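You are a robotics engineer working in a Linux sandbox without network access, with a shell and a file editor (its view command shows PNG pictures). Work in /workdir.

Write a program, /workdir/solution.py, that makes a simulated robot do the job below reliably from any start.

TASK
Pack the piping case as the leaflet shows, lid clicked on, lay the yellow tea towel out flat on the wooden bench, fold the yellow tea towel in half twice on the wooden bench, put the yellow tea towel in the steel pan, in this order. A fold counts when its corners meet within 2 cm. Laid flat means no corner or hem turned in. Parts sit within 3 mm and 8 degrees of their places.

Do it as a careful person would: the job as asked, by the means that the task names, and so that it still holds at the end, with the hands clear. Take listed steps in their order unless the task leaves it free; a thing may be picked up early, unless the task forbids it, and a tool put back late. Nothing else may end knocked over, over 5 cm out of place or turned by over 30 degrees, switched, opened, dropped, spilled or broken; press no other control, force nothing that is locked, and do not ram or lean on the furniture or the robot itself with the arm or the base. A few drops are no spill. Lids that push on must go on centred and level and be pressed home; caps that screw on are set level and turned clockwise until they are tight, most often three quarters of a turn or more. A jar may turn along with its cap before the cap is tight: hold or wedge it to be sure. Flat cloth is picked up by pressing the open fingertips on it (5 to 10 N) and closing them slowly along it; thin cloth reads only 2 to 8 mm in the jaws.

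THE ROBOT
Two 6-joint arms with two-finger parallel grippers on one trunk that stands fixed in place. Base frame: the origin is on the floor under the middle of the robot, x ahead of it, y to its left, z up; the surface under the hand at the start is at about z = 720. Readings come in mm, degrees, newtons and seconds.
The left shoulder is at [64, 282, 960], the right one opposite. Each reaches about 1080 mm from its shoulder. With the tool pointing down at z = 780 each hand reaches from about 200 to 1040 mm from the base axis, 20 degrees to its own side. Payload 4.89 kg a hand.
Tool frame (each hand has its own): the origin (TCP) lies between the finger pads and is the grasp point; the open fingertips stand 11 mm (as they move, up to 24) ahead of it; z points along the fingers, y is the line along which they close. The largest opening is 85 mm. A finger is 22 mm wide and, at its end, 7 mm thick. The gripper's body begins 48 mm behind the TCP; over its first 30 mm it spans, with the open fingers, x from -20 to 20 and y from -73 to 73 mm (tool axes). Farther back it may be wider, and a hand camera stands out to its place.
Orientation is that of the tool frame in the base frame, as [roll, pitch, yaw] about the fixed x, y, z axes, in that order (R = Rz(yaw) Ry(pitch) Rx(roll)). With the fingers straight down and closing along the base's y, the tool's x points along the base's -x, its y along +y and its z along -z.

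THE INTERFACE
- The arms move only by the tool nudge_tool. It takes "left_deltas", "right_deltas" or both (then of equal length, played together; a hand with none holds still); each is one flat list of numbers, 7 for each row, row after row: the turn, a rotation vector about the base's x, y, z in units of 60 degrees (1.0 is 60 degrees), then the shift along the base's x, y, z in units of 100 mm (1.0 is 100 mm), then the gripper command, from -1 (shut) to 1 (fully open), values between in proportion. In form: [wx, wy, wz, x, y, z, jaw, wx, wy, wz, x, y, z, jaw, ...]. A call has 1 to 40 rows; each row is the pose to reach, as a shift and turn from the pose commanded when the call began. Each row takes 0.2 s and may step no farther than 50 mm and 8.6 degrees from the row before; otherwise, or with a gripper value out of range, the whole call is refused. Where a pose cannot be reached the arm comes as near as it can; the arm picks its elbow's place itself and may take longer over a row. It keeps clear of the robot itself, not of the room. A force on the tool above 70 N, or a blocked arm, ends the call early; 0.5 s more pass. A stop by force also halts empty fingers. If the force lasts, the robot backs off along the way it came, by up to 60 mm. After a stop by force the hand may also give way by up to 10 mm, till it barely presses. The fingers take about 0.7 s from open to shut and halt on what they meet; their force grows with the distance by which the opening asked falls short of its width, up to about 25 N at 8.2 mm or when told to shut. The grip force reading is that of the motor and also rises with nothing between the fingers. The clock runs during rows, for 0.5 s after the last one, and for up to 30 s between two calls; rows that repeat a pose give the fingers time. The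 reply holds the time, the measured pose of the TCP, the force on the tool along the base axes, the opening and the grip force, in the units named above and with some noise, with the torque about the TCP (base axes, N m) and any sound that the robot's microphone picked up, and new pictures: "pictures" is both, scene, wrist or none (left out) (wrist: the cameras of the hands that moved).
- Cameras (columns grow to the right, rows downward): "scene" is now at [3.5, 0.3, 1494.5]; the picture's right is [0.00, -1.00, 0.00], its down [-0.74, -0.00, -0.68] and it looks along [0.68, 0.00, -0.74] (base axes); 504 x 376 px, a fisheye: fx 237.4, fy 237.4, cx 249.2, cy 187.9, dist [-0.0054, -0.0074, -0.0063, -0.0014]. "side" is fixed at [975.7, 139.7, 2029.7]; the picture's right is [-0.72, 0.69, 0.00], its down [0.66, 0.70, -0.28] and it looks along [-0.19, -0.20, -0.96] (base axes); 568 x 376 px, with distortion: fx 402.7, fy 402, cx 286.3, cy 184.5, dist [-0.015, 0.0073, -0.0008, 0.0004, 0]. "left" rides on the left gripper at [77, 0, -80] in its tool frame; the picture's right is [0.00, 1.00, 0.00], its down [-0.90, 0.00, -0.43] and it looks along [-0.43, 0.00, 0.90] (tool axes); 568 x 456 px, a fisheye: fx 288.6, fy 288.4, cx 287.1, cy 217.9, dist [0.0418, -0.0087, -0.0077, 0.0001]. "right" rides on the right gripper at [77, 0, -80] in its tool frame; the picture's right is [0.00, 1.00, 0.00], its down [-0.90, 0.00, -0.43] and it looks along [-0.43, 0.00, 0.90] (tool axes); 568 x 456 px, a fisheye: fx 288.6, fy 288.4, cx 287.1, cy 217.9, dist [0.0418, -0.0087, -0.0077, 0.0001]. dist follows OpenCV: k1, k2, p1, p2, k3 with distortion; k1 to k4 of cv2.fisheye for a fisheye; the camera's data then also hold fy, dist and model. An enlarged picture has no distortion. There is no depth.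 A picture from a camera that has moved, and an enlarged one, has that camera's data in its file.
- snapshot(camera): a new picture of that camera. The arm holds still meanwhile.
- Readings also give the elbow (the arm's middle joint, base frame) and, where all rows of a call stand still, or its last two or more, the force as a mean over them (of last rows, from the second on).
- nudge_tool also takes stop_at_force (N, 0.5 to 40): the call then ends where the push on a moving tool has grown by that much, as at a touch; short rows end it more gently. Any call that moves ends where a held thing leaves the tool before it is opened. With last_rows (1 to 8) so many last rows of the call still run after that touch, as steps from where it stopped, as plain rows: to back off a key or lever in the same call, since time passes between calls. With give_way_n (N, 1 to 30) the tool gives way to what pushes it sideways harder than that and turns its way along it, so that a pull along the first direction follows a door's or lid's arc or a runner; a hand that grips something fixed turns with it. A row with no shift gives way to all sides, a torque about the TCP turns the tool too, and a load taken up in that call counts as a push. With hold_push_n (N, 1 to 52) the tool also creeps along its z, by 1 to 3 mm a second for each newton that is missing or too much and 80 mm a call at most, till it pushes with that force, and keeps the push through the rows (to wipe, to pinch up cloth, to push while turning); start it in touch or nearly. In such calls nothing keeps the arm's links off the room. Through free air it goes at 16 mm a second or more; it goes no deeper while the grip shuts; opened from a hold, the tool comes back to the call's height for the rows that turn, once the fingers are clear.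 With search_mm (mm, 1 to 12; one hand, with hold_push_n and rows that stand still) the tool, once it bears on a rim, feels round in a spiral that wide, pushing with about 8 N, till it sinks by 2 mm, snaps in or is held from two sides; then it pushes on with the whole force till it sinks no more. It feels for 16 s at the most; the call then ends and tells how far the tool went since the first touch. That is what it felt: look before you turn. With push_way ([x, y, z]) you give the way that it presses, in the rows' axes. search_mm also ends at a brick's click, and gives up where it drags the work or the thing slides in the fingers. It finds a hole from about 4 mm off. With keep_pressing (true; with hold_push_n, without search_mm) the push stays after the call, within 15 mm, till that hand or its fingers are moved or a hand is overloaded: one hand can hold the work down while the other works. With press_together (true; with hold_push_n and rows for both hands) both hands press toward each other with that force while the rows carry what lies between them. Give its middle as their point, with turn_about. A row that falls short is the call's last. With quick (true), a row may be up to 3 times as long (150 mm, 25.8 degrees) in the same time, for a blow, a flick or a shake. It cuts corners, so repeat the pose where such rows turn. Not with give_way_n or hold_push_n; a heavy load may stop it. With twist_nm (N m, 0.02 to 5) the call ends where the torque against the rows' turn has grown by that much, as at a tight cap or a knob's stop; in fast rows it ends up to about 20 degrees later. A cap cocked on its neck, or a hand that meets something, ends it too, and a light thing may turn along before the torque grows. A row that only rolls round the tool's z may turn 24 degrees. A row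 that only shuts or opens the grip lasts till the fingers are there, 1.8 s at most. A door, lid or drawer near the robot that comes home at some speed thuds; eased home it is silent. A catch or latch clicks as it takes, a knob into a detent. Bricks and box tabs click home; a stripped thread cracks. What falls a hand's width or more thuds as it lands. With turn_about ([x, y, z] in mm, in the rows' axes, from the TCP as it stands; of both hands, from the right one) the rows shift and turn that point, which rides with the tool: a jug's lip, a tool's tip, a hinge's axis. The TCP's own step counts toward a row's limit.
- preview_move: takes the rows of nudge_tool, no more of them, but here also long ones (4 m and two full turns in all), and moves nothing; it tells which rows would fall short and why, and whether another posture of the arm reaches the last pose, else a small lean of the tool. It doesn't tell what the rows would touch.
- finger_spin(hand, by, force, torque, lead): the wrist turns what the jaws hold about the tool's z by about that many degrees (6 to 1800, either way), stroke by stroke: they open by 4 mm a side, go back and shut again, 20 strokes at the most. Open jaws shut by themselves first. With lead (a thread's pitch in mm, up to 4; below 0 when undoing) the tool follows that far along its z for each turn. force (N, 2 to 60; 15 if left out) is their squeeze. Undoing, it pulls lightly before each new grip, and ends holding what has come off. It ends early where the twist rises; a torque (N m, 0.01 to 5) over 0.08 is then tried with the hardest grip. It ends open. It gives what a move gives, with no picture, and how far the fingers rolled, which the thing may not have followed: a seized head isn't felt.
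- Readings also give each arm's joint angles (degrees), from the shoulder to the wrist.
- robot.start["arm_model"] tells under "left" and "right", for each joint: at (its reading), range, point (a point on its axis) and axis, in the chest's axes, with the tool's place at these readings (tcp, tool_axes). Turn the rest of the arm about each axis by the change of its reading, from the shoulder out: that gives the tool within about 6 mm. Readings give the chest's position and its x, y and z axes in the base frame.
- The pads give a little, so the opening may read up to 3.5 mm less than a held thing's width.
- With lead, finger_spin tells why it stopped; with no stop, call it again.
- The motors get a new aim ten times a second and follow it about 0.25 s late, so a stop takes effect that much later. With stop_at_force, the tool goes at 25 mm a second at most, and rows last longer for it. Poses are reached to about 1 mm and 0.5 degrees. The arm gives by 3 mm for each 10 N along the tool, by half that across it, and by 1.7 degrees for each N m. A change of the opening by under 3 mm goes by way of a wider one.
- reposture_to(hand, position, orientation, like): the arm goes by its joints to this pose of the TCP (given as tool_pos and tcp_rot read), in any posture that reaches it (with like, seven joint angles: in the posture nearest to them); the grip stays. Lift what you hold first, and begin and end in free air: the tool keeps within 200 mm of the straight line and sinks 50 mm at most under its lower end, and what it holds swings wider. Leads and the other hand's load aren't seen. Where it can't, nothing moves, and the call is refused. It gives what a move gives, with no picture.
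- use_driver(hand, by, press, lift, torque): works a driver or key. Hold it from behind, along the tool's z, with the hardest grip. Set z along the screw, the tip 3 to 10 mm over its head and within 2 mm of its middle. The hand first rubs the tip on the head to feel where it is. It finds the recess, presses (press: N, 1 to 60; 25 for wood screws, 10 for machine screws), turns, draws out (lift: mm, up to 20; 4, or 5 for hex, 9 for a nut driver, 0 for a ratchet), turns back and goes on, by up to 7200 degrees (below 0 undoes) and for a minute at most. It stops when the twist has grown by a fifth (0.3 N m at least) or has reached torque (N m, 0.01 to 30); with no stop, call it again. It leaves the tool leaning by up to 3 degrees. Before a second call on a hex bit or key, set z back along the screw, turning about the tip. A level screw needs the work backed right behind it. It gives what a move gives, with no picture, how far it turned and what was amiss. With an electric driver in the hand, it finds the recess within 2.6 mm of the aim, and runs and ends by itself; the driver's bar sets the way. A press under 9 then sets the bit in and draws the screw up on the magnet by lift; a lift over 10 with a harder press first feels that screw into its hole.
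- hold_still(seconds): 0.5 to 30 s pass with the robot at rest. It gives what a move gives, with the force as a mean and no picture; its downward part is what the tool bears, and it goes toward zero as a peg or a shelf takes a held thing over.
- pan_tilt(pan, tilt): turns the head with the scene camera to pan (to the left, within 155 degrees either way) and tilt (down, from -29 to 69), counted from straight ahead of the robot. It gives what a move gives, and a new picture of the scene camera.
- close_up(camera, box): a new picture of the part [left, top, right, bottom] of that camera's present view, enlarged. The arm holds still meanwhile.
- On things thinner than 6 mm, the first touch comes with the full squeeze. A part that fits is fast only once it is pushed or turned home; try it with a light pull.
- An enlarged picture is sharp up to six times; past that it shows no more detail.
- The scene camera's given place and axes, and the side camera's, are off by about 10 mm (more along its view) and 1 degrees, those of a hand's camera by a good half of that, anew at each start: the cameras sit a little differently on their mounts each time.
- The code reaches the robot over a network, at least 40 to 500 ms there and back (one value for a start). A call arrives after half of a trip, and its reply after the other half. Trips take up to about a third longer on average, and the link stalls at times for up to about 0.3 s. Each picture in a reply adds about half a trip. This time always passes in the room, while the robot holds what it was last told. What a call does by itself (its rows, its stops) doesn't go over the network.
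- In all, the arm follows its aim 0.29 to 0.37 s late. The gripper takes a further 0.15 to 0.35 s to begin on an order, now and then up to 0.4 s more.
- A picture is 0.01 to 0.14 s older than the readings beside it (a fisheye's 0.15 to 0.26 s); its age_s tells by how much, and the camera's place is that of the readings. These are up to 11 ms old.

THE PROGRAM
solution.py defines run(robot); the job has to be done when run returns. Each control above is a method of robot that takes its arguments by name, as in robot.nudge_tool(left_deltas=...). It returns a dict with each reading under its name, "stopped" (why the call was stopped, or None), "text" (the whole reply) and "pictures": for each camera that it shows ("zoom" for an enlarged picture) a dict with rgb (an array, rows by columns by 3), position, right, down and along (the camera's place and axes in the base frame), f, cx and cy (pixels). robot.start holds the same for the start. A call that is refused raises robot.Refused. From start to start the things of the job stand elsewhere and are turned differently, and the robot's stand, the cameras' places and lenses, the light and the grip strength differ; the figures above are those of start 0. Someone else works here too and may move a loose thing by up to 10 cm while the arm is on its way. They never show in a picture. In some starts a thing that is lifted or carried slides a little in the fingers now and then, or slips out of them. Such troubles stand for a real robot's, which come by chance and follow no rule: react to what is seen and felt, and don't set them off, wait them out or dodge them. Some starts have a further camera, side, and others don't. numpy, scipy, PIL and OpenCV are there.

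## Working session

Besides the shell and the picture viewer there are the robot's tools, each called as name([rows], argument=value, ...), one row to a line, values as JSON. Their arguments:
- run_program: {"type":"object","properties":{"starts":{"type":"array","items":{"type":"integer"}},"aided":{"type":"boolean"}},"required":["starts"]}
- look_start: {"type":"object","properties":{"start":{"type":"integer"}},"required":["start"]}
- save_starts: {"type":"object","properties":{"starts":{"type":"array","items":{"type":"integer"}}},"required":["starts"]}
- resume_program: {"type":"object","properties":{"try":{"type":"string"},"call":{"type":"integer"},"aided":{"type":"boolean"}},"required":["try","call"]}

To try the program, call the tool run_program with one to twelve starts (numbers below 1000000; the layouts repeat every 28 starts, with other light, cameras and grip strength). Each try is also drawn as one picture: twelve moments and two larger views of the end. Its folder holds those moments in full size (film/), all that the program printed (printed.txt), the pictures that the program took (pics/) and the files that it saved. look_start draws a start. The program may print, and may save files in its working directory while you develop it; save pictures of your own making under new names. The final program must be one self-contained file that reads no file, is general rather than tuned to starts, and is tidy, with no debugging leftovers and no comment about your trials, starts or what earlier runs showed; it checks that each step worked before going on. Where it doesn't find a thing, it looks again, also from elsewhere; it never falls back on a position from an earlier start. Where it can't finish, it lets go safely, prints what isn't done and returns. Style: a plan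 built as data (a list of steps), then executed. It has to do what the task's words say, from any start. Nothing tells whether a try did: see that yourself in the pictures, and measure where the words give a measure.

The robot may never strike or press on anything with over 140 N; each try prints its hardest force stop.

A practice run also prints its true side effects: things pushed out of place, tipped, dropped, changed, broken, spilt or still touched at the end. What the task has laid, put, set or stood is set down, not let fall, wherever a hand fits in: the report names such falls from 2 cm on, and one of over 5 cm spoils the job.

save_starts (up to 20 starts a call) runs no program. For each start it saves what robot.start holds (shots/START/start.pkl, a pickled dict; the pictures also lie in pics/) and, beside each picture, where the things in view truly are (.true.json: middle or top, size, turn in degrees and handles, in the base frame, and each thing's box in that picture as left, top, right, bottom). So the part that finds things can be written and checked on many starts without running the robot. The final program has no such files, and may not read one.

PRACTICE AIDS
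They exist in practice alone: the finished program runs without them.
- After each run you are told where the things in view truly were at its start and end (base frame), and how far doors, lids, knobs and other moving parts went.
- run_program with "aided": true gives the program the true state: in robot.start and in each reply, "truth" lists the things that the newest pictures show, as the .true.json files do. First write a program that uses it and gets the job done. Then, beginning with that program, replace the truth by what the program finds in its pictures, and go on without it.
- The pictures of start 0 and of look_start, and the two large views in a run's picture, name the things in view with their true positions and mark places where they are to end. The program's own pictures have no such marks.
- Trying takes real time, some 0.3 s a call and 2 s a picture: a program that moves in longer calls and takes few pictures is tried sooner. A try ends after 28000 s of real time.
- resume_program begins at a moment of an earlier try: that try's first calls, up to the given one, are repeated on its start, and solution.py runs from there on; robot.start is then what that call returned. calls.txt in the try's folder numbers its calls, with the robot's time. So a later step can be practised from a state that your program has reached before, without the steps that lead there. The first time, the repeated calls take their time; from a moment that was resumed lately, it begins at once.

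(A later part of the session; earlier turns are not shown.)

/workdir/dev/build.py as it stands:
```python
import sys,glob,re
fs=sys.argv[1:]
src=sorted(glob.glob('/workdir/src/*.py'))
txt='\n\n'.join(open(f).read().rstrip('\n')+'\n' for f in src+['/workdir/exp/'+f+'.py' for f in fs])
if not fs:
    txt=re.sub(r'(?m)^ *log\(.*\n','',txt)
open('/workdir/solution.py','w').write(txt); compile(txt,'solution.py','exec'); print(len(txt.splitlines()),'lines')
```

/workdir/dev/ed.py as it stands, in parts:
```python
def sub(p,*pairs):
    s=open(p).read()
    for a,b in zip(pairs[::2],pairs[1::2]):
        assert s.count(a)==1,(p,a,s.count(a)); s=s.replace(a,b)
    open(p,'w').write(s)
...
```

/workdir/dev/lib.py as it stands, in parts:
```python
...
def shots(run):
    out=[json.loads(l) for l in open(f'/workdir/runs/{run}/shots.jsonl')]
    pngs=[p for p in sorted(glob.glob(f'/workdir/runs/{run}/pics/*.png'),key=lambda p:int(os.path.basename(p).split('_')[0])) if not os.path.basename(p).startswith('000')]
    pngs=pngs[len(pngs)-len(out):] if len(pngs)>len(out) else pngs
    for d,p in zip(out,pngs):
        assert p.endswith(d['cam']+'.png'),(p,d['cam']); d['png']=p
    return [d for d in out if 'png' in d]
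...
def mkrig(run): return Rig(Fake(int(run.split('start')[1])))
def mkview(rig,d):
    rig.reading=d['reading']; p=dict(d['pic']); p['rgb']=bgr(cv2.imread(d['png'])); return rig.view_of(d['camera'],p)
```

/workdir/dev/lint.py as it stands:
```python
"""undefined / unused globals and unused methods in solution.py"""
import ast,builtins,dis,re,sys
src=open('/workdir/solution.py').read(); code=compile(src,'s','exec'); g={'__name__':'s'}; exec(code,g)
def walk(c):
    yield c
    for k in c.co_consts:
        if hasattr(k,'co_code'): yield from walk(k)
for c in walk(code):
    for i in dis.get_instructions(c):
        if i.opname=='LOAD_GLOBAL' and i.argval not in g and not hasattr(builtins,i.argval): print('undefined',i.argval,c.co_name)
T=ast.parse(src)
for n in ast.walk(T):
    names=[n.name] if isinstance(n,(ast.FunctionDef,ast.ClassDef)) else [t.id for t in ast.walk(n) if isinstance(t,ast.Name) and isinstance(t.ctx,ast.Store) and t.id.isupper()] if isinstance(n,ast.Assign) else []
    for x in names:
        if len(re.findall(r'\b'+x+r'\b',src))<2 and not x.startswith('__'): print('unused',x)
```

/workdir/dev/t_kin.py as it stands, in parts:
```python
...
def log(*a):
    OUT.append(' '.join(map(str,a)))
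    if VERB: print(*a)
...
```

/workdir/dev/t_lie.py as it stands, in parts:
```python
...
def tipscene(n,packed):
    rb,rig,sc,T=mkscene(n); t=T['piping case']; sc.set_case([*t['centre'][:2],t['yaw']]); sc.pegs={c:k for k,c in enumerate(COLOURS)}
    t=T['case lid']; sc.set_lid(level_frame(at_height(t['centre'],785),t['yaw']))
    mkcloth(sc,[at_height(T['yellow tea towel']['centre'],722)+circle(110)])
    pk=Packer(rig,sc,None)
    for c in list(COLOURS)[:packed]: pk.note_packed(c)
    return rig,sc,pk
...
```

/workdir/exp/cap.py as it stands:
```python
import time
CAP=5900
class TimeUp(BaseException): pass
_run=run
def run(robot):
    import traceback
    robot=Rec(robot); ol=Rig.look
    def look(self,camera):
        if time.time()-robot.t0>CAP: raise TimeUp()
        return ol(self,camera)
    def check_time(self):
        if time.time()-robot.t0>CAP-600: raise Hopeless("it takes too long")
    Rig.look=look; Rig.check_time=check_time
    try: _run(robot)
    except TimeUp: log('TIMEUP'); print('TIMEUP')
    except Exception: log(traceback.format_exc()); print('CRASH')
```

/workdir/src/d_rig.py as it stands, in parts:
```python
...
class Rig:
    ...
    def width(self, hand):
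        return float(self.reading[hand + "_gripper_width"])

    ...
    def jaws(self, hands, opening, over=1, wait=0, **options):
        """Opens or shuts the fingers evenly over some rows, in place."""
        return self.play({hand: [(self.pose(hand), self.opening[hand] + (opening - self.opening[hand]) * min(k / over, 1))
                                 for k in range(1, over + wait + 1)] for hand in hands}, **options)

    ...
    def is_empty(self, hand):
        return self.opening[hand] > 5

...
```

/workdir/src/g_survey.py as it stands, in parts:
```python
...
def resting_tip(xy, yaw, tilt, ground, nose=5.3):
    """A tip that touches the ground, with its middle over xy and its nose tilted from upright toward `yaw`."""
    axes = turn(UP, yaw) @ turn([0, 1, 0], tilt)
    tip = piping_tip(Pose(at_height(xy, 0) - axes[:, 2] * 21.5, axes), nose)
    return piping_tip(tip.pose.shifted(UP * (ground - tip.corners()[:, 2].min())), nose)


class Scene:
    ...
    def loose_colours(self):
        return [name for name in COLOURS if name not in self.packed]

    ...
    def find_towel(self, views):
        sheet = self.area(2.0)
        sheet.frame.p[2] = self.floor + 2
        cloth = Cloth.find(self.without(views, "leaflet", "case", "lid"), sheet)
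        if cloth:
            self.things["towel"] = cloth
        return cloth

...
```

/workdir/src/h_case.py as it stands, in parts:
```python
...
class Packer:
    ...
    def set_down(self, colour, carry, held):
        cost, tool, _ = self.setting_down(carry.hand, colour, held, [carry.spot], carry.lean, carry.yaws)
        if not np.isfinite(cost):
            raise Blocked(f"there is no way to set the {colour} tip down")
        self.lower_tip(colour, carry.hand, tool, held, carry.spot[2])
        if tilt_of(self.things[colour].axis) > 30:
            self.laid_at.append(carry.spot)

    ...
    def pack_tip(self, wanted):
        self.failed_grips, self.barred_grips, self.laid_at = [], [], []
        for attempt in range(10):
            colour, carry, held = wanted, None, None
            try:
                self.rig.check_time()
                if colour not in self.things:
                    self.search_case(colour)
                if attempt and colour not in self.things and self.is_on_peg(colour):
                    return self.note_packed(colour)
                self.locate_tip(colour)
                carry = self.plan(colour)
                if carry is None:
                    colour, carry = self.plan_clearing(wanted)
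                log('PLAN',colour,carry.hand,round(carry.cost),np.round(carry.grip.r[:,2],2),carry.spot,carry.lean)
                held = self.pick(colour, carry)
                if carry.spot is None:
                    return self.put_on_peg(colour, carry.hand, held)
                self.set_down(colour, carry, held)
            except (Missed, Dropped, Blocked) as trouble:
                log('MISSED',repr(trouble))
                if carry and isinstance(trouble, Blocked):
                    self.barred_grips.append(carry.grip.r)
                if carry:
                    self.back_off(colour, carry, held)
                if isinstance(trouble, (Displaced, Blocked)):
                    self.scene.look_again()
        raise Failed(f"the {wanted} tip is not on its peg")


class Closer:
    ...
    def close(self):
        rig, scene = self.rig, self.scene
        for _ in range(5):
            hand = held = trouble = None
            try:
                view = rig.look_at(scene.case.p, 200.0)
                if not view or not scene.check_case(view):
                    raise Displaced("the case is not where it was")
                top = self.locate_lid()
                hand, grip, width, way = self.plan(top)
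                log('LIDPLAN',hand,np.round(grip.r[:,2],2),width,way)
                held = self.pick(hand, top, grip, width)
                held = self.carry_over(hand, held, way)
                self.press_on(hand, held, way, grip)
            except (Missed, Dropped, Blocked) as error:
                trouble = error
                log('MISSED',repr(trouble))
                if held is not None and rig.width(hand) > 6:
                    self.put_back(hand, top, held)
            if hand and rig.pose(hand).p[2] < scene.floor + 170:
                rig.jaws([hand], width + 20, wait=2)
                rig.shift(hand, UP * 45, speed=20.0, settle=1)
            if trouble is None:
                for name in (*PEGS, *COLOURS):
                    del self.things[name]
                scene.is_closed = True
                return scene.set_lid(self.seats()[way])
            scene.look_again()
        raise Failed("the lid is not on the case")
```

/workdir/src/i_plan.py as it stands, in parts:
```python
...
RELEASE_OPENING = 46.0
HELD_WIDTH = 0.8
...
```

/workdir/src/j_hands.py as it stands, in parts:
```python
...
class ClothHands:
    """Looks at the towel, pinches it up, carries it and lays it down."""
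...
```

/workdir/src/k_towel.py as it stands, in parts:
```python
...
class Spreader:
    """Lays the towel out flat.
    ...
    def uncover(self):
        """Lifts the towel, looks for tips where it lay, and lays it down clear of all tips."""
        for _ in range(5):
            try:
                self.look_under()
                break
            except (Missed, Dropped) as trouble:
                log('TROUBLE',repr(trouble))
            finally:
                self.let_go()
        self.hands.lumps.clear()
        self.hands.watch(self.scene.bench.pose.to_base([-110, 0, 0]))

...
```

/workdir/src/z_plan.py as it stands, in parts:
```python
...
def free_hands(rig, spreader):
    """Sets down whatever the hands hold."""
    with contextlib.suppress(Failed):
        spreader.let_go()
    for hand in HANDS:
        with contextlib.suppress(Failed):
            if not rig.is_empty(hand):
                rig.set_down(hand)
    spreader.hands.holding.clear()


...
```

```bash
cd /workdir; cat > /tmp/e5.py <<'E'
exec(open('/workdir/dev/ed.py').read())
sub('src/k_towel.py','''            except (Missed, Dropped) as trouble:
                log('TROUBLE',repr(trouble))
''','''            except (Missed, Dropped) as trouble:
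                print(f"Lifting the towel again: {trouble}.")
                log('TROUBLE',repr(trouble))
''','''            except (Missed, Dropped, Blocked) as trouble:
                log('TROUBLE',repr(trouble))
''','''            except (Missed, Dropped, Blocked) as trouble:
                print(f"Taking the towel up again: {trouble}.")
                log('TROUBLE',repr(trouble))
''')
sub('src/h_case.py','''                log('MISSED',repr(trouble))
                if carry and isinstance''','''                print(f"Trying the {wanted} tip again: {trouble}.")
                log('MISSED',repr(trouble))
                if carry and isinstance''','''                trouble = error
''','''                trouble = error
                print(f"Trying the lid again: {trouble}.")
''')
sub('src/z_plan.py','''            if not rig.is_empty(hand):
                rig.set_down(hand)
''','''            if not rig.is_empty(hand) and rig.width(hand) > HELD_WIDTH:
                rig.set_down(hand)
            elif not rig.is_empty(hand):
                rig.jaws([hand], RELEASE_OPENING, wait=2)
''')
E
python /tmp/e5.py; python dev/build.py; python dev/lint.py; sed -i 's/2:9\.}/2:9.}/; s/1:4\.,/1:4.5,/' dev/t_kin.py; cat dev/kinall.sh; (timeout 100 python dev/t_kin.py 10 & timeout 100 python dev/t_lie.py 21 & wait) 2>&1 | cut -c1-300
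```

```text
3142 lines
unused run
#!/bin/bash
# usage: [OPT=-L] kinall.sh N...
export OMP_NUM_THREADS=1 OPENBLAS_NUM_THREADS=1
cd /workdir; printf '%s\n' "$@" | xargs -P2 -n1 timeout 150 python dev/t_kin.py $OPT 2>&1 | tr -d "'," | cut -c1-260 | sort -n
21 spotl73 spotl70 spotl71 spotr91 spotr35 spotl97 | spotl65 NONE(g[0,0],se0,sp0) spotl31 spotl41 spotl28 spotl35 spotl44 spotl47 14
10 OK cpu32 move304 gap24 clear11 costs ['47', '49', '207', '91', '80', '158', '12'] []
```

```bash
cd /workdir; cat > /tmp/t3.py <<'E'
import sys
run=sys.argv[1]; sys.argv=['x','-v']
exec(open('/workdir/dev/t_lie.py').read())
n=int(run.split('start')[1]); rig,sc,pk=tipscene(n%28,4)
S=[s for s in shots(run) if s['tag']=='watch']; r2=mkrig(run); v=mkview(r2,S[0]); c=sc.find_towel([v])
for k,t in S[0]['truth'].items():
    nm=k.split()[0]
    if 'tip' in k and nm in sc.loose_colours(): sc.things[nm]=resting_tip(t.get('centre',t.get('top')),0,0,720)
H=ClothHands(rig,sc); sp=Spreader(H); H.watch=lambda *a:c; H.displacement=lambda *a:np.zeros(3); rig.look=lambda cam:None
sp.uncover(); print('ok',H.holding,{k:np.round(t.middle) for k,t in sc.things.items() if k in sc.loose_colours()})
E
(timeout 100 python /tmp/t3.py 032_start179 > /tmp/o1 2>&1 & timeout 100 python /tmp/t3.py 032_start183 >/tmp/o2 2>&1 & wait); cut -c1-220 /tmp/o1 /tmp/o2
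```

```text
Traceback (most recent call last):
  File "/tmp/t3.py", line 4, in <module>
    n=int(run.split('start')[1]); rig,sc,pk=tipscene(n%28,4)
          ^^^^^^^^^
AttributeError: 'function' object has no attribute 'split'
Traceback (most recent call last):
  File "/tmp/t3.py", line 4, in <module>
    n=int(run.split('start')[1]); rig,sc,pk=tipscene(n%28,4)
          ^^^^^^^^^
AttributeError: 'function' object has no attribute 'split'
```

```bash
cd /workdir; sed -i 's/\brun\b/RUN/g' /tmp/t3.py; (timeout 100 python /tmp/t3.py 032_start179 > /tmp/o1 2>&1 & timeout 100 python /tmp/t3.py 032_start183 >/tmp/o2 2>&1 & wait); cut -c1-220 /tmp/o1 /tmp/o2
```

```text
CORNERS [([749, -235], -79, 1.6), ([686, -213], -142, 1.4), ([837, -198], -60, 2.6), ([652, -150], -167, 3.4), ([645, -54], 166, 2.2), ([709, -4], 95, 2.6)]
  plan 9 9 4 [11, 11, 11, 30, 13]
SCHEME 11 {'right': ([742, -199, 721], -79)} [ 218. -171.] -120  300.0 0 {'r': [0, 0, 12, 12, 0, 0, 0, 0, 0, 0, 0, 0]}
  PINCH right 0 2.4 25.0 0 7.0
  plan 34 34 6 [34, 35, 179, 36]
SCHEME 34 {} [ 262. -144.] -180  20.0 0 {'r': [0, 0, 0, 0, 0, 0, 0, 0, 0, 0, 0, 0, 0]}
PEEK 
ok {} {'red': array([672., -23., 742.]), 'orange': array([731.,  -5., 742.]), 'yellow': array([619., 376., 742.]), 'green': array([717., 343., 742.])}
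CORNERS [([733, -46], -99, 2.0), ([682, -12], -128, 2.8), ([656, 29], 47, 7.7), ([637, 64], -161, 3.1), ([882, 50], -21, 3.0), ([670, 127], 119, 2.3), ([857, 168], 33, 4.1)]
  plan 12 12 4 [31, 23, 20, 39, 24]
SCHEME 20 {'left': ([738, -9, 721], -99)} [57. 54.] -180  300.0 0 {'l': [0, 12, 24, 12, 0, 0, 0, 0, 0, 0, 0, 0, 0]}
  PINCH left 0 2.4 25.0 0 7.0
  plan 16 13 4 [82, 77, 80, 76, 73]
SCHEME 73 {} [318. -56.] -150  20.0 0 {'l': [0, 0, 12, 24, 36, 36, 12, 0, 0, 0, 0, 0]}
PEEK 
ok {} {'red': array([644., 565., 742.]), 'orange': array([575., 172., 742.]), 'yellow': array([650., 150., 742.]), 'teal': array([612., 421., 742.])}
```

```bash
cd /workdir; sed -i 's/^CAP=.*/CAP=6300/' exp/cap.py; python dev/build.py && cp solution.py /tmp/final033.py; rm -rf /tmp/src033; cp -r src /tmp/src033; python dev/build.py rec cap; python dev/lint.py
```

```text
3142 lines
3226 lines
```

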